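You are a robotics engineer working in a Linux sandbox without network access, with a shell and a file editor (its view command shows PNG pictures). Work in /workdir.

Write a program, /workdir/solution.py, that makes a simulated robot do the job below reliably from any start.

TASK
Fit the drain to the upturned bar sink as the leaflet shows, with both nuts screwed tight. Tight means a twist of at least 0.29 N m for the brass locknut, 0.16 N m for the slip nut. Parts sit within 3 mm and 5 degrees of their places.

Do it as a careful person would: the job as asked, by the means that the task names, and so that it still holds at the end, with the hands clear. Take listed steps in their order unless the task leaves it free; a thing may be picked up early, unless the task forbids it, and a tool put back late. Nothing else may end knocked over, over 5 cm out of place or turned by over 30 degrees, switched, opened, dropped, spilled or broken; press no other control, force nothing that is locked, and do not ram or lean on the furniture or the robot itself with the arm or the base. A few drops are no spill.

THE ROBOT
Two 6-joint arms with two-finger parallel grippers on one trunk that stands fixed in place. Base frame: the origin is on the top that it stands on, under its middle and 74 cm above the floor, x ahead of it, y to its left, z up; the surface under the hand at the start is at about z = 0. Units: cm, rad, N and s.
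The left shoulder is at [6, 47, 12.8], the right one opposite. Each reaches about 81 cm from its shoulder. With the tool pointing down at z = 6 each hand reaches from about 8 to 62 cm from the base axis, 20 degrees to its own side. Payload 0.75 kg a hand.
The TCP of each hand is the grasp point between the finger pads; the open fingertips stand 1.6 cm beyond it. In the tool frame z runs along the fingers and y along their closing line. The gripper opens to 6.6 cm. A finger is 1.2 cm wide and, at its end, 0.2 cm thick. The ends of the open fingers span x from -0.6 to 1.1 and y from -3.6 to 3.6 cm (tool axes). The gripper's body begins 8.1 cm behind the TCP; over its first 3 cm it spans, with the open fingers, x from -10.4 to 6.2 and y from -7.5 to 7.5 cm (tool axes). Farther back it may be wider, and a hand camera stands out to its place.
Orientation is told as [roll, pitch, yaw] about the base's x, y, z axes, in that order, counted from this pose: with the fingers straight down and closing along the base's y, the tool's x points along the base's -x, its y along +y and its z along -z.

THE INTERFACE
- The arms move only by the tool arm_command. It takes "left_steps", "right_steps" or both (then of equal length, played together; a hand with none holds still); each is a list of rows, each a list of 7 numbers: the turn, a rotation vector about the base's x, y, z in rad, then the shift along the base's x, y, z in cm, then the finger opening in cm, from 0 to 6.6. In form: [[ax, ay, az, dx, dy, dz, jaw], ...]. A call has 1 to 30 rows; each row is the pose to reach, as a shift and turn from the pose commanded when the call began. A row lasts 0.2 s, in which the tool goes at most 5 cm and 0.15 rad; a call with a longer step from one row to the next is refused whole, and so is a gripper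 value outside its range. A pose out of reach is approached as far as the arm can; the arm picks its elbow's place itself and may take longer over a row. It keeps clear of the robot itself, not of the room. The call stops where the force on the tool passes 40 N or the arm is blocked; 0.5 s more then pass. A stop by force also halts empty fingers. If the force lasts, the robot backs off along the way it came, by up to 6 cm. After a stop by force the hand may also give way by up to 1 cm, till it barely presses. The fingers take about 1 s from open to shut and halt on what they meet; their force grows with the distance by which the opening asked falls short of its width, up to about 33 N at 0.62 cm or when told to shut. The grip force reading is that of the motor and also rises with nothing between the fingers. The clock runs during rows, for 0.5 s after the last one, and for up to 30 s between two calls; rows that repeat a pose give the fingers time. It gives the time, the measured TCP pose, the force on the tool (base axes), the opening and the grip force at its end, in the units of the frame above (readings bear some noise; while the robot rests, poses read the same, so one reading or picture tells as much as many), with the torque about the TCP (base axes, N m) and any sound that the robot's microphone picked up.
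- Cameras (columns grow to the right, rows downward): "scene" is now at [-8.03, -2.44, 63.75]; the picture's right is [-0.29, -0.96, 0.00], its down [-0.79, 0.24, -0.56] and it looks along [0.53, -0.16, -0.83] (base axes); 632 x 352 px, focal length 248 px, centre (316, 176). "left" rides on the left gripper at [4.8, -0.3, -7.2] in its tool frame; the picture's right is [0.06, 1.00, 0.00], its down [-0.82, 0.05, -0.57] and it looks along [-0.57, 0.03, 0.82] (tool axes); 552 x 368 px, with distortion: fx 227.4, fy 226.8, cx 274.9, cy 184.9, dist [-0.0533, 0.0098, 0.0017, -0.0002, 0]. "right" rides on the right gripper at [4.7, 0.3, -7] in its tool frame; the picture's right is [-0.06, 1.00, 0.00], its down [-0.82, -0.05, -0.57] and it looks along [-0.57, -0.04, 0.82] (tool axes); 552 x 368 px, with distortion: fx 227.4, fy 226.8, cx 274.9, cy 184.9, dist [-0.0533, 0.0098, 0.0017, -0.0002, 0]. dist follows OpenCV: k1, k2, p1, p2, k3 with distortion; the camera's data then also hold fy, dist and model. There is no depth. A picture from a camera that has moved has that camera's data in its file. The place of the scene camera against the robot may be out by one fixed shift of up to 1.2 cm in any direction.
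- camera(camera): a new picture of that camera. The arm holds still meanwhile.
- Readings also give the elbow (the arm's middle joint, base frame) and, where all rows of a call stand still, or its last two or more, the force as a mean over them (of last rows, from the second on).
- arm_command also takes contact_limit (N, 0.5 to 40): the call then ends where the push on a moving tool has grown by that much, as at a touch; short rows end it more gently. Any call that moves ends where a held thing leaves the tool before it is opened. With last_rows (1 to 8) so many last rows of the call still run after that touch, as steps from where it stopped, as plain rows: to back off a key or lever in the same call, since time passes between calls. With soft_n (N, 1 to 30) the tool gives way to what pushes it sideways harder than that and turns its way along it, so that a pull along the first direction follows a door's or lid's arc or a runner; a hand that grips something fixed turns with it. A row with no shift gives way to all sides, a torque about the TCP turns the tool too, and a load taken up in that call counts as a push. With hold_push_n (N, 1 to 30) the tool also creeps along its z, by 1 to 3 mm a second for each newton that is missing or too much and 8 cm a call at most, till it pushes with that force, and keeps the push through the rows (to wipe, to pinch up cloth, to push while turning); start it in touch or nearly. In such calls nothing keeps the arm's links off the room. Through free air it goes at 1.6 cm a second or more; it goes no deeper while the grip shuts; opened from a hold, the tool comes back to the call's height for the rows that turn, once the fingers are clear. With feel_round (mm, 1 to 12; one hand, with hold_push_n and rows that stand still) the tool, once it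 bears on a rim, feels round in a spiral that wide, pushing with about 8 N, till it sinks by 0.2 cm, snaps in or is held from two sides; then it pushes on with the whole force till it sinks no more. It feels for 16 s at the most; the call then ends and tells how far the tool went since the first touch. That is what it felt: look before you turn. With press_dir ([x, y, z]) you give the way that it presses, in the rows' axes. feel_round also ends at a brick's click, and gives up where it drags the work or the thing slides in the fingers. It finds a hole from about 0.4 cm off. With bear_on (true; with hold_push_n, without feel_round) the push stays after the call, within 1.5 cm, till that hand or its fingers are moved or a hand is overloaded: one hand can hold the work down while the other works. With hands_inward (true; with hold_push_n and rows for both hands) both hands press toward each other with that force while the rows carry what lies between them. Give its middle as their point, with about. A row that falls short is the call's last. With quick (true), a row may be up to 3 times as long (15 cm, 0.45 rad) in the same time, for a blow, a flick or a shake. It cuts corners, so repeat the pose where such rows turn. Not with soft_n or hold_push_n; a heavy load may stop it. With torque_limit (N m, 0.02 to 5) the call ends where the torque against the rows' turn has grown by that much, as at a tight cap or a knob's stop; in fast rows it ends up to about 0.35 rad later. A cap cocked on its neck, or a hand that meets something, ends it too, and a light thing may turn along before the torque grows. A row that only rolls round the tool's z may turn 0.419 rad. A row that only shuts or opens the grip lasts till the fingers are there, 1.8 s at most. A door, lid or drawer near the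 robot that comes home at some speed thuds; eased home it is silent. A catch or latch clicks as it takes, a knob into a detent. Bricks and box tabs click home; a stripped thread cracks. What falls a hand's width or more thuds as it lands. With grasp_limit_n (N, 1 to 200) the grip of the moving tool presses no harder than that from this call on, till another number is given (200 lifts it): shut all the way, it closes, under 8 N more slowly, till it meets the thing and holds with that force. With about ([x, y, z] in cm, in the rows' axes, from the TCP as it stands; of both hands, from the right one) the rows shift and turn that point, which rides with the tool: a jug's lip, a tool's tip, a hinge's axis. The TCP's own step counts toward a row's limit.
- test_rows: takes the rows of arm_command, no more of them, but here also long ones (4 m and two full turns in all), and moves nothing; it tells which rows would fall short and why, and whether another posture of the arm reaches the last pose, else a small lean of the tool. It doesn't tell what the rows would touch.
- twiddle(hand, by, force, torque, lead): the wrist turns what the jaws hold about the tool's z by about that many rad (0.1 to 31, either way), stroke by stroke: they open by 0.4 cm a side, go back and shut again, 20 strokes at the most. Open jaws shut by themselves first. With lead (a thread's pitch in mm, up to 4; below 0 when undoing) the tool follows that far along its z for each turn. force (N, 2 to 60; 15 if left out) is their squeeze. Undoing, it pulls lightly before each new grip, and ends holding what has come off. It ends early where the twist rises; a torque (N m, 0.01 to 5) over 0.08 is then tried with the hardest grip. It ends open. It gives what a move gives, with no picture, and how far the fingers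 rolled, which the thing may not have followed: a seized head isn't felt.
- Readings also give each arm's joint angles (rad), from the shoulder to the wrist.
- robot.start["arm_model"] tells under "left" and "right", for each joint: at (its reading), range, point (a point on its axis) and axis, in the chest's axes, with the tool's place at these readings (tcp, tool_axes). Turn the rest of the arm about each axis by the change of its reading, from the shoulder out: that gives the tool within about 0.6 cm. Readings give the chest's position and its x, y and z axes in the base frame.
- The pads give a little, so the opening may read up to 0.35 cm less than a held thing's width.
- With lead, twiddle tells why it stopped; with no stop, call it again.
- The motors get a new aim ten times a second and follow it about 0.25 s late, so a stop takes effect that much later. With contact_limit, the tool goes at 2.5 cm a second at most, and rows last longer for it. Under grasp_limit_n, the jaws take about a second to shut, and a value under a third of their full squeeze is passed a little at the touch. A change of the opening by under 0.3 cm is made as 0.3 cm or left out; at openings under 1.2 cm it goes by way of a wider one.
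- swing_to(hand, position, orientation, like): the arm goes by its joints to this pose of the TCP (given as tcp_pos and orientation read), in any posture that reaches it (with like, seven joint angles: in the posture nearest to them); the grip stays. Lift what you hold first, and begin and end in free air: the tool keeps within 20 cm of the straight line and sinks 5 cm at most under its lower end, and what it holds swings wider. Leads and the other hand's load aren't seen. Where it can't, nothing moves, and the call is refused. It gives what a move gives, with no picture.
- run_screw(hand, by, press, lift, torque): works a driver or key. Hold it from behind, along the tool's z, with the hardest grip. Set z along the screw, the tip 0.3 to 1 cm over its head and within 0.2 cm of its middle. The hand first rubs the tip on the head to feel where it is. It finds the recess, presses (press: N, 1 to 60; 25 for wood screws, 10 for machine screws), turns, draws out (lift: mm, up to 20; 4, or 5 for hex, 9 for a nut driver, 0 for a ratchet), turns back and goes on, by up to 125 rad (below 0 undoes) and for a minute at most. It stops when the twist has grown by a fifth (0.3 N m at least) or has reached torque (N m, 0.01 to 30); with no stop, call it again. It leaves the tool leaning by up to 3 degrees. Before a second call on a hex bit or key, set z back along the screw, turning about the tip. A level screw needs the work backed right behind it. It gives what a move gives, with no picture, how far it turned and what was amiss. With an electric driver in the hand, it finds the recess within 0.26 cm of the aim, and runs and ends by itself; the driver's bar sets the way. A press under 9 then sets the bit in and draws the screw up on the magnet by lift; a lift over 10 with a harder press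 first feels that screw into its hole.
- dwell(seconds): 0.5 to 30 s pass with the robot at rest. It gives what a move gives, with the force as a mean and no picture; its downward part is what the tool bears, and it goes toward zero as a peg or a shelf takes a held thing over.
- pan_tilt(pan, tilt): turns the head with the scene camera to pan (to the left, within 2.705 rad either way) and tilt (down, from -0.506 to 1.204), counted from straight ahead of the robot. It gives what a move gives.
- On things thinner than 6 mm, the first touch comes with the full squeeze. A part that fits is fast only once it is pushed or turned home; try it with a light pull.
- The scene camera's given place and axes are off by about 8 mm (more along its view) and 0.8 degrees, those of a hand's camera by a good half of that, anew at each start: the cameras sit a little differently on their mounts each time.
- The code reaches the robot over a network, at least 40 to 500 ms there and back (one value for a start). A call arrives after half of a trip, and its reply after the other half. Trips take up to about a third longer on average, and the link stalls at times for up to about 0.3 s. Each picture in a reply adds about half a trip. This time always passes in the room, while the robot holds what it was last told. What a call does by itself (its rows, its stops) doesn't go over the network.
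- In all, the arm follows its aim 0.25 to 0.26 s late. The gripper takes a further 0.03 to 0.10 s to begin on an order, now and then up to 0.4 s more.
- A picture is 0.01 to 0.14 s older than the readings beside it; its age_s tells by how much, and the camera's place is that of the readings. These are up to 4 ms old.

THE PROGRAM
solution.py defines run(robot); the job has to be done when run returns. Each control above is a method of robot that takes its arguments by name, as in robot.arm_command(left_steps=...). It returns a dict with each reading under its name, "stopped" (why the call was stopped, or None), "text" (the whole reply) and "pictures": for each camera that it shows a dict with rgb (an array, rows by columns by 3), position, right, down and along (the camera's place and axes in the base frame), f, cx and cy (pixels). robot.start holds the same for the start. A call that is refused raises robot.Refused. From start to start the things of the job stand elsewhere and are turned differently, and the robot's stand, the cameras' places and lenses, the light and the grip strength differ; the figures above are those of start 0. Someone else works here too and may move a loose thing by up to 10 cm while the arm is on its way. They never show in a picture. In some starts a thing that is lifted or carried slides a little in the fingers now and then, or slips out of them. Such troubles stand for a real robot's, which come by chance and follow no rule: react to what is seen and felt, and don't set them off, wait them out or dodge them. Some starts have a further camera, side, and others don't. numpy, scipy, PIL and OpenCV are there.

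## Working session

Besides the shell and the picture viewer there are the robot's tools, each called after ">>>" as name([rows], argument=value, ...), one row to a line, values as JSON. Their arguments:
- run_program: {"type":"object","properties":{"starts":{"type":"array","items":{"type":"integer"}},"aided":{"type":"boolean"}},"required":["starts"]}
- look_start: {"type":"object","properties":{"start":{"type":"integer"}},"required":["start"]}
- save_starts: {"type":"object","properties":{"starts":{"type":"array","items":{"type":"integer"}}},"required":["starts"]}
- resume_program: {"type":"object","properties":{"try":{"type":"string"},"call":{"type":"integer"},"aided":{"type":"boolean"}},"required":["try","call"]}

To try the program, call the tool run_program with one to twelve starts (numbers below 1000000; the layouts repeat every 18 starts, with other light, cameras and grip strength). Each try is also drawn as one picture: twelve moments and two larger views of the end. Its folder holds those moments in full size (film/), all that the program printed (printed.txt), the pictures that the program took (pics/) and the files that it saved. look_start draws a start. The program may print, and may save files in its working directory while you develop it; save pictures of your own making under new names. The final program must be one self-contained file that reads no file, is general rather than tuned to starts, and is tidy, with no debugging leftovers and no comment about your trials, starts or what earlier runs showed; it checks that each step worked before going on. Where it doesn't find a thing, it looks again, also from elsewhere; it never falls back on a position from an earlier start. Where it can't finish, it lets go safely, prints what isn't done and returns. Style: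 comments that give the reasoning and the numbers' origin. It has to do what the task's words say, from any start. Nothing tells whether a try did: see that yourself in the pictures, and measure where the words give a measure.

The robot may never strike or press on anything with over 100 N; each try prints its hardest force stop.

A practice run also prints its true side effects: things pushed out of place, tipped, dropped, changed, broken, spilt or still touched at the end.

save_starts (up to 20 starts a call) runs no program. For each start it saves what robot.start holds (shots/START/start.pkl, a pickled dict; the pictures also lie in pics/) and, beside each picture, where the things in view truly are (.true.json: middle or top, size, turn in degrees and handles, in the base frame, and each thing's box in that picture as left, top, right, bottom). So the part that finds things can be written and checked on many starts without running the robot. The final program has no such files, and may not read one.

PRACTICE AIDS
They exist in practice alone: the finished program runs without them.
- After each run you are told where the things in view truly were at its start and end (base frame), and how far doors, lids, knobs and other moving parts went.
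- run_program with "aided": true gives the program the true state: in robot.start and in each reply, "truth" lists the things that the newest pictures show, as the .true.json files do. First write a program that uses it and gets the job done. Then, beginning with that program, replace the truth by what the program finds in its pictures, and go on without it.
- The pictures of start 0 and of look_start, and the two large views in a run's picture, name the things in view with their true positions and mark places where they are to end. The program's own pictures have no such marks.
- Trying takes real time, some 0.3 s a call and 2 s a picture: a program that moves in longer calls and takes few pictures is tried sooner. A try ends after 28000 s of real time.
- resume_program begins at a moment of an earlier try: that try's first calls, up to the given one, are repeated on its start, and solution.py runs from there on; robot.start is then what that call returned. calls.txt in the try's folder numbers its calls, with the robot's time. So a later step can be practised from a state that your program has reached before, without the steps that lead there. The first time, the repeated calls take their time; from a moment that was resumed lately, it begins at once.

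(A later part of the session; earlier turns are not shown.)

```bash
cd /workdir; cat src/b_see.py
```

```text
# -------------------------------------------------------------------- shapes

class Shape:
    """A body of revolution: its outline as (radius, height), counter-clockwise.

    rims and walls name the corners and the sides (by their first corner) that
    show as edges; rest is the height of what it lies on when laid out.
    """
    CELL = 0.02

    def __init__(self, name, outline, rims, walls=(), colour=None, rest=0.0):
        self.name, self.rims, self.walls, self.colour, self.rest = name, rims, walls, colour, rest
        self.outline = np.array(outline, float)
        self.radius, self.top = self.outline.max(0)
        self.floor = self.outline[:, 1].min() - 0.1
        self.middle = Z * np.mean(self.outline[list(rims), 1])
        cells = np.round((self.outline - [0, self.floor]) / self.CELL).astype(np.int32)
        section = np.zeros(cells.max(0)[::-1] + 6, np.uint8)
        cv2.fillPoly(section, [cells], 1)
        self.section = cv2.erode(section, np.ones((3, 3), np.uint8)) > 0
        self.sides = np.roll(self.outline, -1, 0) - self.outline
        self.least_quality = 0.62 if colour else 0.45

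    def shows(self, points, eye):
        """Which points (in the shape's own axes) the body leaves open to the eye."""
        ways = (eye - points) / length(eye - points)[:, None]
        # Only rays through the ball round the body are followed, from where they may enter it.
        centre, ball = Z * (self.top + self.floor) / 2, np.hypot(self.radius, (self.top - self.floor) / 2)
        nearest = ((centre - points) * ways).sum(1)
        near = (length(points + nearest[:, None] * ways - centre) < ball) & (nearest > -ball)
        steps = np.r_[np.arange(0.05, 1, 0.05), np.arange(1, 2 * ball, max(0.12, ball / 50))]
        steps = np.minimum(np.maximum(nearest - ball, 0)[near, None] + steps, length(eye - points)[near, None])
        probes = points[near, None] + steps[..., None] * ways[near, None]
        rows = np.clip((probes[..., 2] - self.floor) / self.CELL + 0.5, 0, self.section.shape[0] - 1)
        columns = np.minimum(length(probes[..., :2]) / self.CELL + 0.5, self.section.shape[1] - 1)
        shown = np.ones(len(points), bool)
        shown[near] = ~self.section[rows.astype(int), columns.astype(int)].any(1)
        return shown

    def edges(self, eye, focal, spacing=3.0):
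        """Points on the edges that the eye sees, about spacing pixels apart, and their tangents."""
        pixel = length(eye - self.middle) / focal
        points, tangents = [], []
        for k in self.rims:
            count = int(np.clip(2 * np.pi * self.outline[k, 0] / (spacing * pixel), 14, 110))
            around = np.arange(count) * 2 * np.pi / count
            rim, tangent = revolve(self.outline[k], around), revolve((1, 0), around + np.pi / 2)
            across = np.cross(eye - rim, tangent)
            faces = [revolve(self.sides[j], around) for j in (k - 1, k)]
            widths = np.array([(face * across).sum(1) / length(across) for face in faces])
            # A crease next to a face under 3 pixels wide melts into the edge beyond that face.
            clear = (widths[0] * widths[1] < 0) | (np.abs(widths).min(0) > 3 * pixel)
            points.append(rim[clear])
            tangents.append(tangent[clear])
        for k in self.walls:
            corner, side = self.outline[k], self.sides[k]
            cosine = (corner[0] + side[0] * (eye[2] - corner[1]) / side[1]) / max(length(eye[:2]), 1e-6)
            if abs(cosine) < 1:
                count = int(np.clip(length(side) * length(eye[:2]) / length(eye) / (spacing * pixel), 1, 30))
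                along = corner + side * ((np.arange(count) + 0.5) / count)[:, None]
                for sign in (-1, 1):
                    around = np.full(count, np.arctan2(eye[1], eye[0]) + sign * np.arccos(cosine))
                    points.append(revolve(along.T, around))
                    tangents.append(revolve(side / length(side), around))
        points, tangents = np.vstack(points), np.vstack(tangents)
        shown = self.shows(points, eye)
        return points[shown], tangents[shown]

    def patches(self, eye):
        """Points on the faces that the eye sees, and on the ground round them."""
        around = np.arange(12) * np.pi / 6
        faces = np.vstack([revolve(corner + side * share, around) for corner, side in zip(self.outline, self.sides)
                           if length(side) > 0.3 for share in ((0.5,) if length(side) < 3 else (0.2, 0.5, 0.8))])
        ground = np.vstack([revolve((self.radius + 0.7, 0), around), revolve((self.outline[:, 0].min() - 0.7, 0), around)])
        return faces[self.shows(faces, eye)], ground[self.shows(ground, eye)]


def revolve(point, around):
    radius, height = point
    return np.stack([radius * np.cos(around), radius * np.sin(around), height + 0 * around], 1)


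# Outlines measured from close pictures.  The strainer's heights count from its top.
GASKET = Shape("rubber gasket", [(4.4, 0), (5.6, 0), (5.6, 0.4), (4.4, 0.4)], range(4), colour="black", rest=1.6)
RING = Shape("friction ring", [(4.4, 0), (5.6, 0), (5.6, 0.2), (4.4, 0.2)], range(4), colour="red", rest=1.6)
CUP = Shape("pressure cup", [(4.5, 0), (5.5, 0), (5.5, 0.27), (4.75, 0.27), (4.75, 2.07), (2.85, 3.9), (2.85, 5.2),
                             (2.45, 5.2), (2.45, 3.87), (4.5, 1.8)], (1, 2, 4, 5, 6, 7, 8), (3, 4, 5), "steel")
LOCKNUT = Shape("locknut", [(2.5, 0), (2.95, 0), (2.95, 1.1), (2.5, 1.1)], range(4), (1,), "brass")
WASHER = Shape("sealing washer", [(1.18, 0), (1.45, 0), (1.55, 0.7), (2.05, 0.7), (2.05, 0.95), (1.55, 0.95),
                                  (1.42, 1.65), (1.18, 1.65)], (0, 3, 4, 6, 7), colour="blue")
TAILPIECE = Shape("tailpiece", [(1.6, 0), (2.05, 0), (2.05, 0.2), (1.9, 0.2), (1.89, 7.78), (1.75, 8), (1.58, 8)],
                  (0, 1, 4, 6), (3,), "white")
SLIP_NUT = Shape("slip nut", [(2.2, 0), (2.6, 0), (2.51, 1.6), (1.96, 1.6), (1.96, 1.3), (2.2, 1.3)], range(4),
                 colour="white")
STRAINER = Shape("strainer", [(0, -8.8), (4.25, -8.8), (4.23, -6.94), (4.16, -6.55), (2.32, -4.88), (2.35, -1.87),
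                              (2.1, -1.57), (2.09, -0.17), (2.01, 0), (1.66, 0), (1.65, -1.77), (0, -1.77)],
                 (2, 3, 4, 8, 9), (1, 4, 6), rest=19.96)
# The bowl is square; as something that hides other things, a drum of its mean width will do.
BOWL = Shape("sink", [(0, -20), (12, -20), (11, -8.9), (0, -8.9)], (2,))
PARTS = (GASKET, RING, CUP, LOCKNUT, WASHER, TAILPIECE, SLIP_NUT)


# ------------------------------------------------------------------ pictures

# Straight edges of one finger's outline, in tool axes with y counted from the jaw's
# half opening; the side on which the finger lies; how many points to try on each.
FINGER_EDGES = (((0.872, 0.012, 1.616), (0.152, 0.004, 1.610), -1, 6),
                ((-0.048, -0.010, 1.767), (-2.230, 0.590, -4.307), -1, 30),
                ((0.924, 0.277, 1.422), (1.738, 2.011, -2.609), 1, 20),
                ((1.765, 0.797, -5.125), (0.695, 0.762, -5.129), 1, 12),
                ((1.068, 0.585, -4.323), (1.791, 0.618, -5.086), -1, 8))
FINGER_OUTLINE = np.array([(-2.6, 0.68, -5.3), (-1.3, 0.34, -1.8), (0, 0, 1.62), (0.95, 0, 1.62), (0.95, 0.22, 1.62),
                           (1.85, 2.1, -2.8)])


def sample(image, pixels, how=cv2.INTER_LINEAR):
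    flat = np.reshape(pixels, (-1, 2)).astype(np.float32)
    values = [cv2.remap(image, flat[None, k:k + 30000], None, how, borderMode=cv2.BORDER_CONSTANT)[0]
              for k in range(0, len(flat), 30000)]
    return np.concatenate(values or [[]]).reshape(pixels.shape[:-1] + image.shape[2:])


def peak(values, index):
    """How far a parabola through a sampled peak puts it beside its sample."""
    rows = np.arange(len(index))
    before, at, after = values[rows, index - 1], values[rows, index], values[rows, index + 1]
    return np.clip(0.5 * (before - after) / np.minimum(before - 2 * at + after, -1e-6), -0.5, 0.5)


def ramp(values, low, high):
    return np.clip((values - low) / (high - low), 0, 1)


class View:
    """One picture of a hand's camera."""

    def __init__(self, arm, picture):
        self.arm, self.sightings, self.blockers = arm, {}, []
        arm.told_mounts.append(inverse(arm.read_pose()) @ told_pose(picture))
        self.angles = arm.unchain(told_pose(picture) @ inverse(squared_up(np.mean(arm.told_mounts, 0))))
        self.opening = float(arm.reading("opening"))
        self.focal = np.array([picture["f"], picture.get("fy", picture["f"])])
        self.centre = np.array([picture["cx"], picture["cy"]])
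        self.dist = picture.get("dist", np.zeros(5))
        self.image = cv2.GaussianBlur(picture["rgb"].astype(np.float32), (0, 0), 0.6)

    @property
    def camera(self):
        return self.arm.tool_at(self.angles) @ self.arm.mount

    def project(self, points):
        """Pixels of points in camera axes; far beside the picture for what the lens cannot see."""
        depth = np.maximum(points[..., 2], 1e-3)
        x, y = points[..., 0] / depth, points[..., 1] / depth
        square = np.minimum(x * x + y * y, 4)
        k1, k2, p1, p2, k3 = self.dist
        bulge = 1 + square * (k1 + square * (k2 + square * k3))
        warp = np.stack([2 * p1 * x * y + p2 * (square + 2 * x * x), p1 * (square + 2 * y * y) + 2 * p2 * x * y], -1)
        flat = np.stack([x, y], -1) * bulge[..., None] + warp * (square < 4)[..., None]
        return np.clip(flat * self.focal + self.centre, -5000, 5000)

    def normals(self, points, tangents):
        along = self.project(points + 0.02 * tangents) - self.project(points)
        return along[..., ::-1] * [1, -1] / (length(along)[..., None] + 1e-9)

    def prepare(self):
        """Blank out the fingers, and work out the edges' direction at every pixel."""
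        height, width = self.image.shape[:2]
        free = np.ones((height, width), np.uint8)
        for sign in (-1, 1):
            outline = (FINGER_OUTLINE + Y * self.opening / 2) * [1, sign, 1]
            pixels = self.project(carry(inverse(self.arm.mount), outline))
            border = self.centre[0] + sign * 2 * width
            corners = [(border, pixels[-1, 1]), (border, 2 * height), (pixels[0, 0], 2 * height)]
            cv2.fillPoly(free, [np.round(np.vstack([pixels, corners])).astype(np.int32)], 0)
        self.free = cv2.erode(free, np.ones((9, 9), np.uint8), borderValue=0).astype(np.float32)
        across, down = (cv2.Sobel(self.image, cv2.CV_32F, *way) / 8 for way in ((1, 0), (0, 1)))
        xx, yy, xy = ((a * b).mean(2) for a, b in ((across, across), (down, down), (across, down)))
        # Twice the gradient's angle, so that dark on light and light on dark count alike;
        # its length fades under some 3 grey levels a pixel, which is the grain's size.
        self.grain = np.dstack([xx - yy, 2 * xy]) / (xx + yy + 9)[..., None] * self.free[..., None]
        self.colours = self.judge_colours()

    def forget(self):
        """Keep the sightings, and free the memory of the picture."""
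        self.image = self.free = self.grain = self.colours = None

    def edge_score(self, pixels, normals):
        """For each row of pixels: how well edges with these normals run there, from 0 to about 1."""
        doubled = np.stack([normals[..., 0]**2 - normals[..., 1]**2, 2 * normals[..., 0] * normals[..., 1]], -1)
        seen = sample(self.free, pixels).sum(-1)
        return (sample(self.grain, pixels) * doubled).sum((-1, -2)) / np.maximum(seen, 0.55 * pixels.shape[-2])

    def in_sight(self, points, but=None):
        """Which points (camera axes) neither the fingers nor the known things hide."""
        shown = sample(self.free, self.project(points)) > 0.99
        for shape, frame in self.blockers:
            if shape is not but:
                own = inverse(frame)
                shown[shown] = shape.shows(carry(own, points[shown]), own[:3, 3])
        return shown

    def template(self, shape, guess, spacing=3.0):
        """The edge points and tangents of a shape that should show (camera axes), and their share of all."""
        points, tangents = shape.edges(inverse(guess)[:3, 3], self.focal[0], spacing)
        shown = self.in_sight(carry(guess, points), shape)
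        return carry(guess, points[shown]), tangents[shown] @ guess[:3, :3].T, shown.mean()

    def slide(self, shape, guess, sideways, deep):
        """The best place for a shape within so many cm across and along the line of sight."""
        points, tangents, _ = self.template(shape, guess, 4.5)
        if len(points) < 8:
            return guess, 0.0
        normals, middle = self.normals(points, tangents), carry(guess, shape.middle)
        sight = middle / length(middle)
        right = np.cross(Y, sight) / length(np.cross(Y, sight))
        pixel = length(middle) / self.focal[0]
        # Steps that shift the outline by 1.5 pixels, sideways or by its change of size.
        across = steps_within(sideways, 1.5 * pixel)
        along = steps_within(deep, 1.5 * pixel * length(middle) / shape.radius)
        shifts = np.array(np.meshgrid(across, across, along)).reshape(3, -1).T @ [right, np.cross(sight, right), sight]
        scores = self.edge_score(self.project(points + shifts[:, None]), normals)
        return moved(guess, shifts[scores.argmax()]), scores.max()

    def find_edges(self, pixels, normals, reach):
        """Along each normal, the nearest strong edge: its distance and strength (0: none)."""
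        steps = np.arange(-reach - 1.5, reach + 1.6, 0.5)
        beside = normals[:, ::-1] * [1, -1]
        lines = pixels[:, None] + steps[:, None] * normals[:, None]
        profile = np.mean([sample(self.image, lines + side * beside[:, None], cv2.INTER_CUBIC)
                           for side in (-1.2, 0, 1.2)], 0)
        slope = length(profile[:, 2:] - profile[:, :-2]) / np.sqrt(3)
        inner = slope[:, 1:-1]
        merit = ((inner >= slope[:, :-2]) & (inner > slope[:, 2:]) & (inner > 1.8)) * np.sqrt(inner) \
            * np.exp(-(steps[2:-2] / reach)**2)
        best = merit.argmax(1) + 1
        return steps[best + 1] + 0.5 * peak(slope, best), slope[np.arange(len(best)), best] * (merit.max(1) > 0)

    def fit(self, shape, guess, tilt_doubt=0.04, reaches=(3.5, 2.5, 2, 1.5)):
        """Draw a shape's outline onto the picture's edges.  Gives a Sighting, or None."""
        found = guess
        prior = np.diag([0.25] * 3 + [tilt_doubt**-2] * 2)
        for reach in reaches:
            points, tangents, share = self.template(shape, found)
            if len(points) < 16 or share < 0.15:
                return None
            own, pixels, normals = carry(inverse(found), points), self.project(points), self.normals(points, tangents)
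            distance, strength = self.find_edges(pixels, normals, reach)
            aims = (pixels * normals).sum(1) + distance

            def misses(frame):
                return (self.project(carry(frame, own)) * normals).sum(1) - aims
            for _ in range(3):
                miss = misses(found)
                slopes = np.stack([misses(nudged(found, shape, step)) - miss for step in 1e-4 * np.eye(5)], 1) / 1e-4
                # Neighbouring points share their errors, so each counts as if 0.8 pixels off.
                weights = np.minimum(strength / 10, 1) / (1 + (3 * miss / reach)**2) / 0.8**2
                firmness = slopes.T @ (slopes * weights[:, None]) + prior
                pull = slopes.T @ (weights * miss) + prior @ difference(guess, found, shape)
                found = nudged(found, shape, -np.linalg.solve(firmness, pull))
        quality = np.mean((np.abs(miss) < 0.8) & (strength > 0))
        return Sighting(shape, found, np.linalg.inv(firmness), quality, share, self.focal[0])

    def find(self, shape, guess, reach, tilt_doubt=0.04, lenience=0.0):
        """A shape within so many cm of a guess, if its outline and its colour are there; else None."""
        if reach > length(carry(guess, shape.middle)) / self.focal[0]:
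            guess = self.slide(shape, guess, reach, reach)[0]
        sighting = self.fit(shape, guess, tilt_doubt)
        if sighting is None or sighting.quality < shape.least_quality - lenience:
            return None
        if shape.colour:
            body = carry(sighting.frame, shape.patches(inverse(sighting.frame)[:3, 3])[0])
            body = body[self.in_sight(body, shape)]
            if len(body) and sample(self.colours[shape.colour], self.project(body)).mean() < 0.15:
                return None
        return sighting

    def find_tipped(self, shape, guess, reach, lenience=0.0):
        """As find, for a shape that may also have tipped by up to some 25 degrees."""
        found = [self.find(shape, guess, reach, 0.12, lenience)]
        if not found[0] or found[0].quality < 0.75:
            tips = [revolve((size, 0), np.arange(count) * 2 * np.pi / count) for size, count in ((0.13, 6), (0.3, 10))]
            slid = [self.slide(shape, nudged(guess, shape, np.r_[0, 0, 0, tip[:2]]), reach, reach) for tip in np.vstack(tips)]
            found += [self.find(shape, each, 0, 0.12, lenience) for each, _ in sorted(slid, key=lambda each: -each[1])[:4]]
        return max(filter(None, found), key=lambda sighting: sighting.quality, default=None)

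    def judge_colours(self):
        """How much each pixel is like each part's colour, judged against the table's own."""
        logs = np.log(cv2.GaussianBlur(self.image, (0, 0), 0.5) + 8)
        tones = np.dstack([logs[..., 0] - logs[..., 1], logs[..., 1] - logs[..., 2], logs[..., 1]])
        red, yellow, _ = tones.transpose(2, 0, 1)
        brown = (self.free > 0) & (np.abs(red - 0.3) < 0.16) & (np.abs(yellow - 0.25) < 0.2)
        if brown.mean() > 0.15:
            self.arm.table_tone = np.median(tones[brown], 0)
        red, yellow, light = (tones - self.arm.table_tone).transpose(2, 0, 1)
        plain = ramp(red, -0.1, -0.18) * ramp(red, -0.6, -0.45) * ramp(yellow, 0.15, 0.0)
        # Polished brass turns nearly white where it mirrors a lamp.
        brass = np.maximum(ramp(yellow, 0.15, 0.4) * ramp(red, 0.35, 0.2), 0.7 * ramp(light, 0.3, 0.5) * ramp(yellow, -0.25, -0.15))
        return {"red": ramp(red, 0.12, 0.28), "blue": ramp(red + yellow, -0.75, -1.1), "brass": brass, "steel": plain,
                "white": plain * ramp(light, -0.2, 0.15), "black": ramp(light, -0.15, -0.35) * ramp(red, -0.03, -0.1),
                "table": ramp(light, 0.35, 0.15) * ramp(np.hypot(red, yellow), 0.18, 0.1)}

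    def search(self, shape, places):
        """Try a shape upright at all these places (base axes).  Gives the likeliest Sightings."""
        to_camera = inverse(self.camera)
        eye = self.camera[:3, 3]
        places = places[(sample(self.free, self.project(carry(to_camera, places + shape.middle))) > 0)
                        & (length(places - eye) < 70)]
        away = length((eye - places)[:, :2])
        bearing = np.arctan2(*(eye - places)[:, 1::-1].T)
        scores = np.zeros(len(places))
        # The shape looks the same from all places that are equally far from under the camera.
        for band in np.unique(np.round(away / 4)):
            chosen = np.flatnonzero(np.round(away / 4) == band)
            own_eye = np.array([4 * band + 0.1, 0, eye[2] - places[0, 2]])
            turns = to_camera[:3, :3] @ Rotation.from_rotvec(bearing[chosen, None] * Z).as_matrix()
            origins = carry(to_camera, places[chosen])[:, None]

            def placed(points):
                return points @ turns.transpose(0, 2, 1) + origins
            if shape.colour:
                body, ground = (sample(self.colours[shape.colour] * self.free, self.project(placed(points))).mean(1)
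                                for points in shape.patches(own_eye))
                scores[chosen] = body - ground
            else:
                points, tangents = shape.edges(own_eye, self.focal[0], 7)
                normals = self.normals(placed(points), tangents @ turns.transpose(0, 2, 1))
                scores[chosen] = self.edge_score(self.project(placed(points)), normals)
        results = []
        while len(places) and scores.max() > 0.25 and len(results) < 3:
            best = scores.argmax()
            guess = to_camera @ pose(place=places[best])
            guess, score = self.slide(shape, guess, 0.7, 0.06 * length(guess[:3, 3]))
            sighting = self.fit(shape, guess)
            if sighting:
                sighting.merit = score * sighting.quality * scores[best] * min(1, sighting.share / 0.55)
            results.append(sighting)
            scores[length(places - places[best]) < shape.radius] = 0
        return sorted(filter(None, results), key=lambda sighting: -sighting.merit)


def steps_within(reach, step):
    count = min(int(np.ceil(reach / step)), 14)
    return np.linspace(-reach, reach, 2 * count + 1)


def nudged(frame, shape, step):
    """A shape's pose, shifted in the outer axes and tilted about its own middle."""
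    turn = frame[:3, :3] @ spin([step[3], step[4], 0])
    return pose(turn, carry(frame, shape.middle) + step[:3] - turn @ shape.middle)


def difference(first, second, shape):
    """The step of nudged() that leads from one pose to another; a turn about the axis is no step."""
    axis = first[:3, :3].T @ second[:3, 2]
    return np.r_[carry(second, shape.middle) - carry(first, shape.middle), -axis[1], axis[0]]


class Sighting:
    """A shape's pose in a camera's axes, and the covariance of the steps of nudged()."""

    def __init__(self, shape, frame, spread, quality, share, focal):
        self.shape, self.frame, self.quality, self.share = shape, frame, quality, share
        middle = carry(frame, shape.middle)
        pixel = length(middle) / focal
        # Blur and shine shift a whole outline by some 0.2 pixels, however many points it has.
        bias = 0.2 * pixel / shape.radius
        self.spread = spread + np.diag([(0.2 * pixel)**2] * 3 + [(2 * bias)**2] * 2)
        self.spread[:3, :3] += np.outer(middle, middle) * bias**2


def measure_mount(views):
    """The camera's true seat on the hand, from where the open fingers show.

    Gives the change from the told mount, and its covariance.
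    """
    view = views[0]
    # The fingers are dark and stay put while all else changes, so the mean shows them alone.
    image = np.mean([each.image.max(2) for each in views], 0)
    points, tangents, signs = [], [], []
    for first, last, side, count in FINGER_EDGES:
        for sign in (-1, 1):
            points.append((np.linspace(first, last, count) + Y * OPEN / 2) * [1, sign, 1])
            tangents += [np.subtract(last, first) * [1, sign, 1] / length(np.subtract(last, first))] * count
            signs += [side * sign] * count
    points, tangents, signs = np.vstack(points), np.array(tangents), np.array(signs)
    told = view.arm.told_mounts[0]

    def pixels_at(change):
        return view.project(carry(inverse(remount(told, change)), points))

    def normals_at(change):
        mount = remount(told, change)
        return signs[:, None] * view.normals(carry(inverse(mount), points), tangents @ mount[:3, :3])
    logs = np.log(image + 20)
    change = np.zeros(6)
    for reach, blur in ((1.4, 4.0), (0.25, 1.5)):
        soft = cv2.GaussianBlur(logs, (0, 0), blur)
        slope = np.dstack([cv2.Sobel(soft, cv2.CV_32F, 1, 0), cv2.Sobel(soft, cv2.CV_32F, 0, 1)]) * blur
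        axis = np.linspace(-reach, reach, 21)
        shifts = change[3:] + np.array(np.meshgrid(axis, axis, axis)).reshape(3, -1).T
        pixels = view.project((points - told[:3, 3] - shifts[:, None]) @ told[:3, :3])
        change[3:] = shifts[np.tanh((sample(slope, pixels) * normals_at(change)).sum(2)).sum(1).argmax()]
    prior = np.diag(np.r_[DOUBT[CAM_TURN], DOUBT[CAM_SHIFT]]**-2)
    for reach in (6, 5, 4, 3, 2, 2):
        pixels, normals = pixels_at(change), normals_at(change)
        steps = np.arange(-reach - 1.5, reach + 1.6, 0.5)
        profile = sample(image, pixels[:, None] + steps[:, None] * normals[:, None], cv2.INTER_CUBIC)
        slope = profile[:, 2:] - profile[:, :-2]
        best = slope[:, 1:-1].argmax(1) + 1
        aims = (pixels * normals).sum(1) + steps[best + 1] + 0.5 * peak(slope, best)
        usable = (slope.max(1) > 3) & (np.abs(pixels - view.centre) < view.centre - 12).all(1)
        for _ in range(3):
            miss = (pixels_at(change) * normals).sum(1) - aims
            slopes = np.stack([(pixels_at(change + step) * normals).sum(1) - aims - miss
                               for step in 1e-5 * np.eye(6)], 1) / 1e-5
            weights = usable / (1 + (4 * miss / reach)**2)
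            firmness = slopes.T @ (slopes * weights[:, None]) + prior
            change -= np.linalg.solve(firmness, slopes.T @ (weights * miss) + prior @ change)
    if np.sum(usable & (np.abs(miss) < 1)) < 50:
        raise Trouble(f"the {view.arm.side} camera does not show the fingers")
    return change, np.linalg.inv(firmness) + np.diag([0.001] * 3 + [0.04, 0.02, 0.03])**2
```

```bash
cd /workdir; cat src/c_world.py src/d_room.py
```

```text
# --------------------------------------------------------------------- world

# How much of an arm's error changes from picture to picture: the joints buzz by an encoder step.
JITTER = np.r_[[6e-4] * 6, [0] * 12, [7e-4] * 3, [0.015] * 3]


class Mark:
    """A shape that stands upright at one place, for as long as nobody moves it."""

    def __init__(self, shape, place, doubt):
        self.shape, self.doubt, self.there = shape, np.array(doubt, float), True
        self.first, self.place = np.array(place, float), np.array(place, float)

    @property
    def frame(self):
        return pose(place=self.place)


class World:
    """All sightings, and the arms' errors and the marks' places that explain them best."""

    def __init__(self, arms):
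        self.arms, self.views, self.marks = arms, [], []
        self.start = {arm: np.zeros(len(DOUBT)) for arm in arms}
        self.doubt = {arm: np.diag(DOUBT**2) for arm in arms}
        self.adjust()

    def seat_camera(self, views):
        arm = views[0].arm
        mount = slice(CAM_TURN.start, CAM_SHIFT.stop)
        self.start[arm][mount], self.doubt[arm][mount, mount] = measure_mount(views)
        arm.error[mount] = self.start[arm][mount]

    def add(self, shape, place, doubt):
        """Note a shape's new place.  Its old mark still serves the older pictures."""
        self.remove(shape)
        self.marks.append(Mark(shape, place, doubt))
        self.spread = block_diag(self.spread, np.diag(np.square(doubt)))
        return self.marks[-1]

    def remove(self, shape):
        for mark in self.marks:
            mark.there &= mark.shape is not shape

    @property
    def things(self):
        return {mark.shape: mark for mark in self.marks if mark.there}

    def motions(self, view):
        """How each of the arm's errors turns and shifts the camera, in base axes."""
        arm, stand = view.arm, view.arm.stand()
        tool, places, axes = arm.chain(arm.true_angles(view.angles))
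        tool, places, axes = stand @ tool, carry(stand, places), axes @ stand[:3, :3].T
        camera, own = tool @ arm.mount, tool[:3, :3].T
        turns, shifts = np.zeros((2, len(DOUBT), 3))
        turns[OFFSET], shifts[OFFSET] = axes, np.cross(places, axes)
        levers = arm.levers(view.angles)[:, None]
        turns[FLEX], shifts[FLEX] = levers * turns[OFFSET], levers * shifts[OFFSET]
        shifts[STAND] = np.eye(3)
        turns[TIP], shifts[TIP] = np.eye(3), np.cross(places[0], np.eye(3))
        turns[CAM_TURN], shifts[CAM_TURN] = own, np.cross(camera[:3, 3], own)
        shifts[CAM_SHIFT] = own
        return camera, turns, shifts

    def slopes(self, view, motions, mark, frame):
        """How a sighting's five numbers change with all the unknowns, and with one picture's jitter."""
        camera, turns, shifts = motions
        tilts = np.cross(Z, turns) @ camera[:3, :3] @ frame[:3, :3]
        own = np.c_[-(np.cross(turns, mark.place + mark.shape.middle) + shifts) @ camera[:3, :3],
                    -tilts[:, 1], tilts[:, 0]].T
        whole = np.zeros((5, len(self.arms) * len(DOUBT) + 3 * len(self.marks)))
        first = self.arms.index(view.arm) * len(DOUBT)
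        whole[:, first:first + len(DOUBT)] = own
        first = len(self.arms) * len(DOUBT) + 3 * self.marks.index(mark)
        whole[:3, first:first + 3] = camera[:3, :3].T
        return whole, own * JITTER

    def adjust(self, leniencies=(12, 12)):
        """Least squares; a sighting counts half once its squared error is that many variances."""
        for leniency in leniencies:
            firmness = np.linalg.inv(block_diag(*[self.doubt[arm] for arm in self.arms],
                                                *[np.diag(mark.doubt**2) for mark in self.marks]))
            pull = firmness @ np.concatenate([arm.error - self.start[arm] for arm in self.arms]
                                             + [mark.place - mark.first for mark in self.marks])
            for view in self.views:
                if not view.sightings:
                    continue
                motions = self.motions(view)
                misses, slopes, jitters, spreads = [], [], [], []
                for mark, sighting in view.sightings.items():
                    miss = difference(sighting.frame, inverse(motions[0]) @ mark.frame, mark.shape)
                    slope, jitter = self.slopes(view, motions, mark, sighting.frame)
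                    spread = sighting.spread + jitter @ jitter.T
                    sighting.strain = miss @ np.linalg.solve(spread, miss)
                    misses.append(miss), slopes.append(slope), jitters.append(jitter)
                    spreads.append(sighting.spread + spread * sighting.strain / leniency)
                slopes, jitters = np.vstack(slopes), np.vstack(jitters)
                weighted = np.linalg.solve(block_diag(*spreads) + jitters @ jitters.T, slopes)
                firmness += slopes.T @ weighted
                pull += weighted.T @ np.concatenate(misses)
            self.spread = np.linalg.inv(firmness)
            steps = np.split(-self.spread @ pull, np.cumsum([len(DOUBT)] * len(self.arms)))
            for arm, step in zip(self.arms, steps):
                arm.error += step
            for mark, step in zip(self.marks, steps[-1].reshape(-1, 3)):
                mark.place += step

    def screen(self, view):
        """Tell a view which things may hide others from it."""
        to_camera = inverse(view.camera)
        view.blockers = [(shape, to_camera @ mark.frame) for shape, mark in self.things.items()]
        view.blockers += [(BOWL, frame) for shape, frame in view.blockers if shape is STRAINER]

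    def sight(self, view, mark):
        """Find a mark in a picture, round about where it should show.  Gives a Sighting, or None."""
        motions = self.motions(view)
        guess = inverse(motions[0]) @ mark.frame
        middle = carry(guess, mark.shape.middle)
        if length(middle) > 65 or middle[2] < 0.5 * length(middle):
            return None
        slope, jitter = self.slopes(view, motions, mark, guess)
        # The arm's model leaves about a millimetre unexplained.
        spread = slope @ self.spread @ slope.T + jitter @ jitter.T + np.diag([0.08**2] * 3 + [0.005**2] * 2)
        reach = min(2.5 * np.sqrt(np.linalg.eigvalsh(spread[:3, :3])[-1]), 2.5)
        sighting = view.find(mark.shape, guess, reach, 0.02 + np.sqrt(spread[3, 3] + spread[4, 4]))
        if sighting is None:
            return None
        miss = difference(sighting.frame, guess, mark.shape)
        return sighting if miss @ np.linalg.solve(spread + sighting.spread, miss) < 40 else None

    def sight_all(self, view):
        view.sightings = {mark: sighting for mark in self.things.values() if (sighting := self.sight(view, mark))}

    def local_place(self, view, mark):
        """A mark's place for work from this picture's pose: what the picture itself shows counts most."""
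        if mark not in view.sightings:
            return mark.place.copy()
        sighting, turn = view.sightings[mark], view.camera[:3, :3]
        seen = carry(view.camera @ sighting.frame, mark.shape.middle) - mark.shape.middle
        doubt = np.diag([0.12, 0.12, 0.08])**2
        return mark.place + doubt @ np.linalg.solve(doubt + turn @ sighting.spread[:3, :3] @ turn.T, seen - mark.place)


# ---------------------------------------------------------------------- room

def block(place, top, rounding, half=(0, 0), yaw=0.0):
    """An upright obstacle: a box with round corners, or with no straight sides a drum."""
    return np.r_[place[:2], top, rounding, half, yaw]


def distance(points, blocks):
    """From each point to the nearest block; below 0 inside one."""
    x, y, top, rounding, long, wide, yaw = np.transpose(blocks)
    dx, dy = points[:, :1] - x, points[:, 1:2] - y
    along = np.abs(dx * np.cos(yaw) + dy * np.sin(yaw)) - long
    across = np.abs(dy * np.cos(yaw) - dx * np.sin(yaw)) - wide

    def beyond(first, second):
        return np.hypot(np.maximum(first, 0), np.maximum(second, 0)) + np.minimum(np.maximum(first, second), 0)
    return beyond(beyond(along, across) - rounding, points[:, 2:] - top).min(1)


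def sink_blocks(place, yaw):
    """The rim, the cleats that hold it, and the bowl."""
    return [block(place, 1.2, 1, (12.3, 14), yaw), block(place, 2.5, 0, (5, 17.3), yaw),
            block(place, 11.5, 2, (8.3, 10), yaw)]


def rack_blocks(place, yaw):
    """The bar on which a ring lies, and its two feet."""
    foot = spin(Z * yaw) @ X * 4.5
    return [block(place, 1.6, 0, (6.7, 1.7), yaw)] + [block(place + side * foot, 1.6, 0, (0.8, 3), yaw) for side in (-1, 1)]


# The arms' feet and turrets, and the foot and pole of the head.
OWN_BLOCKS = [block((6, side * 47), top, radius) for side in (-1, 1) for top, radius in ((1.6, 10.5), (17, 7.2))] \
    + [block((0, 0), 3, 4.8), block((-1, 0), 70, 3)]
# The gripper's body with its camera, as a box with its empty corners cut off.
BODY = np.array([(x, side * y, z) for z in (-8.1, -11.1) for side in (-1, 1)
                 for x, y in ((-10.4, 0), (-10.4, 3.5), (-7, 5.5), (-4, 7.5), (0, 7.5), (4, 7.5), (6.2, 3.5), (6.2, 0))]
                + [(x, y, -6.6) for x in (3, 6.8) for y in (-2.3, 2.3)] + [(x, 0, -8.1) for x in (-7, -3.5, 0)])
TIP_DEPTH = 1.61


def hand_points(opening):
    """Points on the hand's outside, in tool axes.  The fingers thicken from their tips up."""
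    return np.array([(x, side * min(opening / 2 + y, 7.5), TIP_DEPTH - up) for up in (0, 1, 2.5, 4.5, 7) for side in (-1, 1)
                     for x in (-0.6 - 0.28 * up, 1.1 + 0.15 * up) for y in (0, 0.3 + 0.43 * up)] + list(BODY))


def elbow_room(arm, tool, hand, blocks):
    """How near the hand and the forearm (4 cm round their middle line) come to any block."""
    joints = arm.chain(arm.unchain(tool))[1]
    spine = np.vstack([carry(tool, [-13 * Z, -17 * Z]), np.linspace(joints[4], joints[2], 7)])
    return min(distance(carry(tool, hand), blocks).min(), distance(spine, blocks).min() - 4)


def raised(arm, tool, height):
    """The pose lifted to a height; drawn in or out, and the fingers let hang, as far as the arm needs for that."""
    lifted = moved(tool, Z * max(height - tool[2, 3], 0))
    wrist = (carry(lifted, -LINKS[5]) - arm.shoulder) * [1, 1, 0]
    way, plumb = wrist / length(wrist) * np.sign(30 - length(wrist)), np.cross(Z, tool[:3, 2])
    choices = (pose(spin(plumb * share) @ lifted[:3, :3], lifted[:3, 3] + way * step)
               for step in range(22) for share in (0, 0.5, 1))
    return next((each for each in choices if arm.ease(each) > 0.28), lifted)


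def leeway(arm, route, hand, blocks):
    """The share, up to 1, that a route keeps of 0.15 rad from the joints' ends and 2.5 cm from all things."""
    tools = [arm.tool_at(angles) for first, last in zip(route, route[1:]) for angles in arm.line(first, last)[::2]]
    return min(min(1, arm.ease(tool) / 0.15, elbow_room(arm, tool, hand, blocks) / 2.5) for tool in tools)


# -------------------------------------------------------------------- grasps

# Over the top of a part: where a held part waits, and where the fingertips wait for a look.
HOVER, STAND_OFF = 2.0, 3.5
# The middle of the pads' width, in tool x.
PINCH_X = 0.25
YAWS = np.arange(-np.pi, np.pi, np.pi / 18)


class Task:
    """How a part is held, and where it goes.

    pinch is the point between the pads in the part's axes, and sunk how far the
    fingertips pass it, though never below floor; the pads meet it at width, with
    force.  Then come heights of the part's underside over the strainer's top: at
    entry it starts to slide onto base, at loose the fingers let go, and at rest it
    stays.  A nut has a thread too: (pitch, its height when home, the twist asked).
    """

    def __init__(self, shape, pinch, sunk, floor, width, force, base, entry, loose, rest, thread=None):
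        self.shape, self.pinch, self.sunk, self.floor = shape, np.array(pinch, float), sunk, floor
        self.width, self.force, self.base, self.thread = width, force, base, thread
        self.entry, self.loose, self.rest = entry, loose, rest
        self.by_wall = self.pinch[1] > 0
        self.opening = min(width + 1.4, OPEN)

    def held(self, lean, side, rest):
        """The part's pose in tool axes, for a hand that leans so."""
        turn = heading(0, lean)
        tool = pose(turn, self.pinch * [1, side, 1] - turn @ [PINCH_X, 0, TIP_DEPTH - self.sunk])
        lowest = carry(tool, [(-0.6, 0, TIP_DEPTH), (1, 0, TIP_DEPTH)])[:, 2].min()
        # A hand that would come too low goes back along its fingers.
        short = max(max(self.floor, 0.03 - rest) - lowest, 0)
        return inverse(moved(tool, -turn[:, 2] * short / np.cos(lean)))


# In the leaflet's order.  The rings are wider than the jaws open, so they are taken by their wall,
# and let go where the inner finger still clears the strainer's neck.
TASKS = (Task(GASKET, (0, 5, 0.2), 0.55, -1, 1.2, 12, STRAINER, 0, -3.4, -8.8),
         Task(RING, (0, 5, 0.1), 0.55, -1, 1.2, 12, STRAINER, 0, -3.4, -8.4),
         Task(CUP, (0, 0, 4.7), 0.6, 4.05, 5.7, 20, STRAINER, 0, -8.0, -8.2),
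         Task(LOCKNUT, (0, 0, 0.55), 0.6, 0, 5.95, 20, STRAINER, 0, -2.1, -2.28, (0.175, -3.0, 0.29)),
         Task(WASHER, (0, 0, 0.82), 0.35, 0.2, 4.1, 8, STRAINER, 0, -0.45, -0.7),
         Task(TAILPIECE, (0, 0, 4), 1.2, 0, 3.8, 15, WASHER, 0.95, 0.3, 0.27),
         Task(SLIP_NUT, (0, 0, 0.9), 0.6, 0.1, 5.4, 15, TAILPIECE, 8.25, 0.1, -0.06, (0.215, -0.75, 0.16)))


def tool_for(held, place, yaw):
    """The tool's pose that has a held part upright at a place."""
    return pose(spin(Z * yaw), place) @ inverse(held)


def reach_cost(ease):
    """Near its ends an arm steers badly."""
    return np.inf if ease < 0.17 else 10 * max(0.55 - ease, 0)**2


def best_yaw(arm, held, places):
    """The cost and the yaw with which an arm best brings a held part to all these places."""
    outward = np.arctan2(*(places[0] - arm.shoulder)[1::-1])
    return min((reach_cost(min(arm.ease(tool_for(held, place, outward + yaw)) for place in places)) + 0.1 * yaw**2,
                outward + yaw) for yaw in YAWS[::2])


def backed(tool, height):
    """The pose drawn back along the fingers till their tips are at a height."""
    return moved(tool, tool[:3, 2] * (height - carry(tool, TIP_DEPTH * Z)[2]) / tool[2, 2])


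def plan_grasps(arms, task, place, strainer, blocks):
    """Ways to take a part that also let it be put on, the best first: (cost, arm, held, yaw).

    The sink lies at the edge of both arms' reach, so the hand mostly has to lean
    there; since the part must stay upright, it is picked with that same lean.
    """
    hand, plans = hand_points(task.opening), []
    ends = [strainer + Z * (task.entry + HOVER), strainer + Z * task.loose]
    # Beyond the sink stands the leaflet, leaning back: the hand reaches past a part there as little as it can.
    limit = max(place[0] + 3, strainer[0] + 12)
    # Likewise sideways past the arms' feet, where a wall may be.
    side_limit = max(abs(place[1]) + 3, 56)
    for arm in arms:
        # Over the sink, the forearm would pass too near what is already fitted.
        crossing = 3.0 * ((place[1] - strainer[1]) * arm.shoulder[1] < 0)
        for lean in np.arange(-0.5, 0.81, 0.1) if length((place - arm.shoulder)[:2]) < 75 else ():
            for side in (-1, 1) if task.by_wall else (1,):
                held = task.held(lean, side, place[2])
                base = crossing + 3 * lean**2 + best_yaw(arm, held, ends)[0]
                for yaw in YAWS if base < np.inf else ():
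                    tool = tool_for(held, place, yaw)
                    cost = base + reach_cost(arm.ease(tool))
                    if cost < np.inf:
                        points = carry(tool, hand)
                        cost += 0.08 * max((points[:, 0] - 0.3 * points[:, 2]).max() - limit, 0)**2
                        cost += 0.03 * max(np.abs(points[:, 1]).max() - side_limit, 0)**2
                        plans.append((cost + 0.03 * arm.unchain(tool)[5]**2, arm, held, yaw))
    ranked = []
    for cost, arm, held, yaw in sorted(plans, key=lambda plan: plan[0]):
        if len(ranked) > 5 and cost > sorted(plan[0] for plan in ranked)[3]:
            break
        grasp = tool_for(held, place, yaw)
        look = backed(grasp, place[2] + task.shape.top + STAND_OFF)
        high = raised(arm, look, strainer[2] + 8)
        tools = [grasp, look, between(look, high, 0.3), between(look, high, 0.6), high]
        room = np.array([elbow_room(arm, tool, hand, blocks) for tool in tools])
        # The hand is steered to a millimetre at the part, but only to a centimetre on its way.
        if room[0] > 0.3 and room[1:].min() > 1 and min(arm.ease(tool) for tool in tools) > 0.15:
            ranked.append((cost + 4 * (np.maximum(1 - room / [3, 4, 4, 4, 4], 0)**2).sum(), arm, held, yaw))
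    return sorted(ranked, key=lambda plan: plan[0])
```

```bash
cd /workdir; cat src/e_cell.py
```

```text
# ------------------------------------------------------------------ workplace

# Poses (x, y, z, azimuth, lean) for the left hand, mirrored for the right: high above
# everything, and turned so that between them they show all of that arm's side.
SURVEY = ((27, 42, 32, 0, 0.1), (27, 44, 28, 1.2, 0.1), (38, 36, 31, 0, 0.3), (42, 16, 32, -0.8, 0.3),
          (28, 12, 33, -1.2, 0.45), (30, 24, 30, -1.2, 0.1), (17, 21, 29, -2.6, 0.1), (27, 38, 30, -2.6, -0.15),
          (26, 44, 27, -2.2, -0.15), (26, 38, 31, -1.0, -0.15))
PARK = (31, 43, 34, 0, 0.1)


def station(arm, x, y, z, azimuth, lean):
    sign = np.sign(arm.shoulder[1])
    return pose(heading(sign * azimuth, lean), (x, sign * y, z))


def bearing(arm, point):
    return np.arctan2(*(point - arm.shoulder)[1::-1])


def aimed_at(point, azimuth, lean, away):
    """The tool's pose that shows a point so many cm from the camera, clear of the fingers."""
    turn = heading(azimuth, lean)
    return pose(turn, point - turn @ [4.75 - away * np.sin(0.3), 0, away * np.cos(0.3) - 7.15])


def spots(shape, height):
    """Where a shape may stand: anywhere on the table within the arms' reach."""
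    step = 0.3 if shape is STRAINER else 0.5
    grid = np.mgrid[12:48:step, -24:24:step] if shape is STRAINER else np.mgrid[-8:70:step, -68:68:step]
    return np.c_[grid.reshape(2, -1).T, np.full(grid[0].size, height)]


class Workplace:
    """The arms and what is known of the table: finding things, and getting about among them."""

    def __init__(self, robot):
        self.robot = robot
        self.arms = [Arm(robot, side) for side in ("left", "right")]
        self.world = World(self.arms)
        self.fixtures = []
        self.load = None

    @property
    def strainer(self):
        return self.world.things[STRAINER].place

    def snap(self, arm):
        view = View(arm, self.robot.camera(camera=arm.side)["pictures"][arm.side])
        self.world.views.append(view)
        return view

    def look(self, arm, learn=True):
        """Take a picture, find in it what should be there, and learn from that."""
        for old in self.world.views:
            old.forget()
        view = self.snap(arm)
        view.prepare()
        self.world.screen(view)
        if self.load:
            view.blockers.append((self.load.shape, inverse(arm.mount) @ self.load.held))
        if learn:
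            self.world.sight_all(view)
            self.world.adjust()
        return view

    def survey(self):
        """Look over the table with both hands; find everything, and calibrate the arms on it."""
        for arm in self.arms:
            arm.go(station(arm, *PARK))
            arm.find_aim()
        for arm in self.arms:
            views = []
            for each in SURVEY:
                arm.go(station(arm, *each))
                views.append(self.snap(arm))
            arm.go(station(arm, *PARK))
            self.world.seat_camera(views)
        views = self.world.views
        for view in views:
            view.prepare()
        for shape in (STRAINER,) + PARTS:
            self.gather(views, shape)
        self.world.adjust((1e4, 1e3, 100, 30, 12, 12))
        for _ in range(2):
            for view in views:
                self.world.screen(view)
                self.world.sight_all(view)
            self.world.adjust((30, 12, 12))
        for shape, mark in self.world.things.items():
            if not any(mark in view.sightings for view in views):
                self.world.remove(shape)
        things = self.world.things
        if STRAINER not in things:
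            raise Trouble("the sink's strainer is not to be seen")
        self.add_fixture(views, things[STRAINER], sink_blocks, 0, np.arange(12, 21))
        for shape in (GASKET, RING):
            if shape in things:
                self.add_fixture(views, things[shape], rack_blocks, 1.3, (2.2, 3, 3.7, 6.3))

    def gather(self, views, shape):
        """Mark a shape where the pictures agree best; before calibration they differ by up to 5 cm."""
        others = [mark.place for mark in self.world.things.values()]
        found = [(view, sighting, (view.camera @ sighting.frame)[:3, 3]) for view in views
                 for sighting in view.search(shape, spots(shape, shape.rest))]
        found = [each for each in found if all(length((each[2] - other)[:2]) > 5 for other in others)]

        def near(place):
            return {view: (sighting, at) for view, sighting, at in sorted(found, key=lambda each: each[1].merit)
                    if length((at - place)[:2]) < 5 and sighting.merit > 0.07}
        groups = [near(place) for _, _, place in found]
        best = max(groups, key=lambda group: sum(sighting.merit**2 for sighting, _ in group.values()), default={})
        note("gather", shape.name, [round(float(each.merit), 2) for each, _ in best.values()])
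        if sum(sighting.merit**2 for sighting, _ in best.values()) > (0.06 if shape.colour else 0.02):
            place = np.median([at for _, at in best.values()], 0)
            mark = self.world.add(shape, np.r_[place[:2], shape.rest], (10, 10, 0.5 if shape is STRAINER else 0.02))
            for view, (sighting, _) in best.items():
                view.sightings[mark] = sighting

    def add_fixture(self, views, mark, blocks_at, height, radii):
        """Note the fixture under a mark, turned so that its blocks cover just what is not bare table."""
        points = np.r_[mark.place[:2], height] + np.vstack([revolve((radius, 0), YAWS) for radius in radii])
        covered = np.zeros(len(points))
        for view in views:
            own = carry(inverse(view.camera), points)
            covered += view.in_sight(own) * (0.5 - sample(view.colours["table"], view.project(own)))
        yaw = max(np.arange(0, np.pi, np.pi / 36),
                  key=lambda yaw: covered @ np.clip(0.5 - distance(points, blocks_at(mark.place, yaw)), 0, 1))
        self.fixtures.append((blocks_at, mark, yaw))

    def viewpoint(self, arm, point, turn, lean, away):
        """A pose within easy reach that shows a point, leaning this much or as little more as needed."""
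        tools = (aimed_at(point, bearing(arm, point) + turn, each, away) for each in np.arange(lean, 1.2, 0.05))
        return next((tool for tool in tools if arm.ease(tool) > 0.3), None)

    def study_strainer(self, arm):
        """Close pictures of the strainer from several sides: they calibrate the arm just where it must be exact."""
        mark, seen = self.world.things[STRAINER], 0
        for turn, lean, away in ((0.6, 0.5, 15), (0, 0.15, 17), (-0.6, 0.5, 15), (0, 0.85, 15)):
            tool = self.viewpoint(arm, self.strainer, turn, lean, away)
            if tool is not None:
                self.travel(arm, tool)
                seen += mark in self.look(arm).sightings
        note("study", arm.side, seen)
        if not seen:
            raise Trouble(f"the {arm.side} hand cannot make out the strainer")

    def hunt(self, shape, near):
        """Find a part that is not where it was: first from the poses that best show that place, then from all."""
        self.world.remove(shape)

        def remoteness(arm, tool):
            own = carry(inverse(tool @ arm.mount), near)
            return length(own / length(own) - [0, -0.25, 0.97]) + 0.02 * length(own)
        stations = [(arm, station(arm, *each)) for arm in self.arms for each in SURVEY]
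        for arm, tool in sorted(stations, key=lambda each: remoteness(*each)):
            arm.jaw = OPEN
            self.travel(arm, tool)
            view = self.look(arm)
            found = []
            for height in {0, shape.rest}:
                found += [(sighting, height) for sighting in view.search(shape, spots(shape, height))
                          if abs((view.camera @ sighting.frame)[2, 3] - height) < (0.8 if shape.rest else 1.8)]
            note("hunt", [(round(float(each.merit), 2), (view.camera @ each.frame)[:3, 3]) for each, _ in found])
            debug_view(view, [(shape, each.frame) for each, _ in found])
            sighting, height = max(found, key=lambda each: each[0].merit, default=(None, 0))
            if sighting and sighting.merit > 0.25:
                mark = self.world.add(shape, np.r_[(view.camera @ sighting.frame)[:2, 3], height], (2, 2, 0.02))
                view.sightings[mark] = sighting
                self.world.adjust()
                return
        raise Trouble(f"the {shape.name} is nowhere to be seen")

    def blocks(self, but=None):
        return OWN_BLOCKS + [each for blocks_at, mark, yaw in self.fixtures for each in blocks_at(mark.place, yaw)] \
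            + [block(mark.place, mark.place[2] + shape.top, shape.radius)
               for shape, mark in self.world.things.items() if shape is not but]

    @property
    def summit(self):
        """The height of the highest thing on the table."""
        return max(each[2] for each in self.blocks()[len(OWN_BLOCKS):])

    def travel(self, arm, goal):
        """Up over everything, across, and down; the other arm makes way first."""
        for other in self.arms:
            if other is not arm:
                self.park(other)
        self.fly(arm, goal)

    def park(self, arm):
        if length(arm.tool[:3, 3] - station(arm, *PARK)[:3, 3]) > 3:
            self.fly(arm, station(arm, *PARK))

    def fly(self, arm, goal):
        # The fingertips, and whatever hangs below them, pass 3 cm over the summit.
        height = self.summit + 5 + (0.8 * self.load.shape.top if self.load else 0)
        if not arm.sure and arm.go(raised(arm, arm.tool_at(arm.aimed), height + 2)):
            arm.find_aim()
        first, last = raised(arm, arm.tool_at(arm.aimed), height), raised(arm, goal, height)
        hand, blocks = hand_points(arm.jaw), self.blocks()
        if self.load:
            hand = np.vstack([hand, carry(self.load.held, revolve((self.load.shape.radius, 0), YAWS[::4]))])
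        routes = [[first, last]]
        if leeway(arm, routes[0], hand, blocks) < 1:
            routes += [[first, raised(arm, station(arm, *each), height), last] for each in (PARK,) + SURVEY[2:7]]
        if not arm.go(*max(routes, key=lambda route: leeway(arm, route, hand, blocks) - 0.05 * len(route)), goal):
            raise Mishap(f"the {arm.side} arm was stopped on its way ({arm.reply['stopped']})")
```

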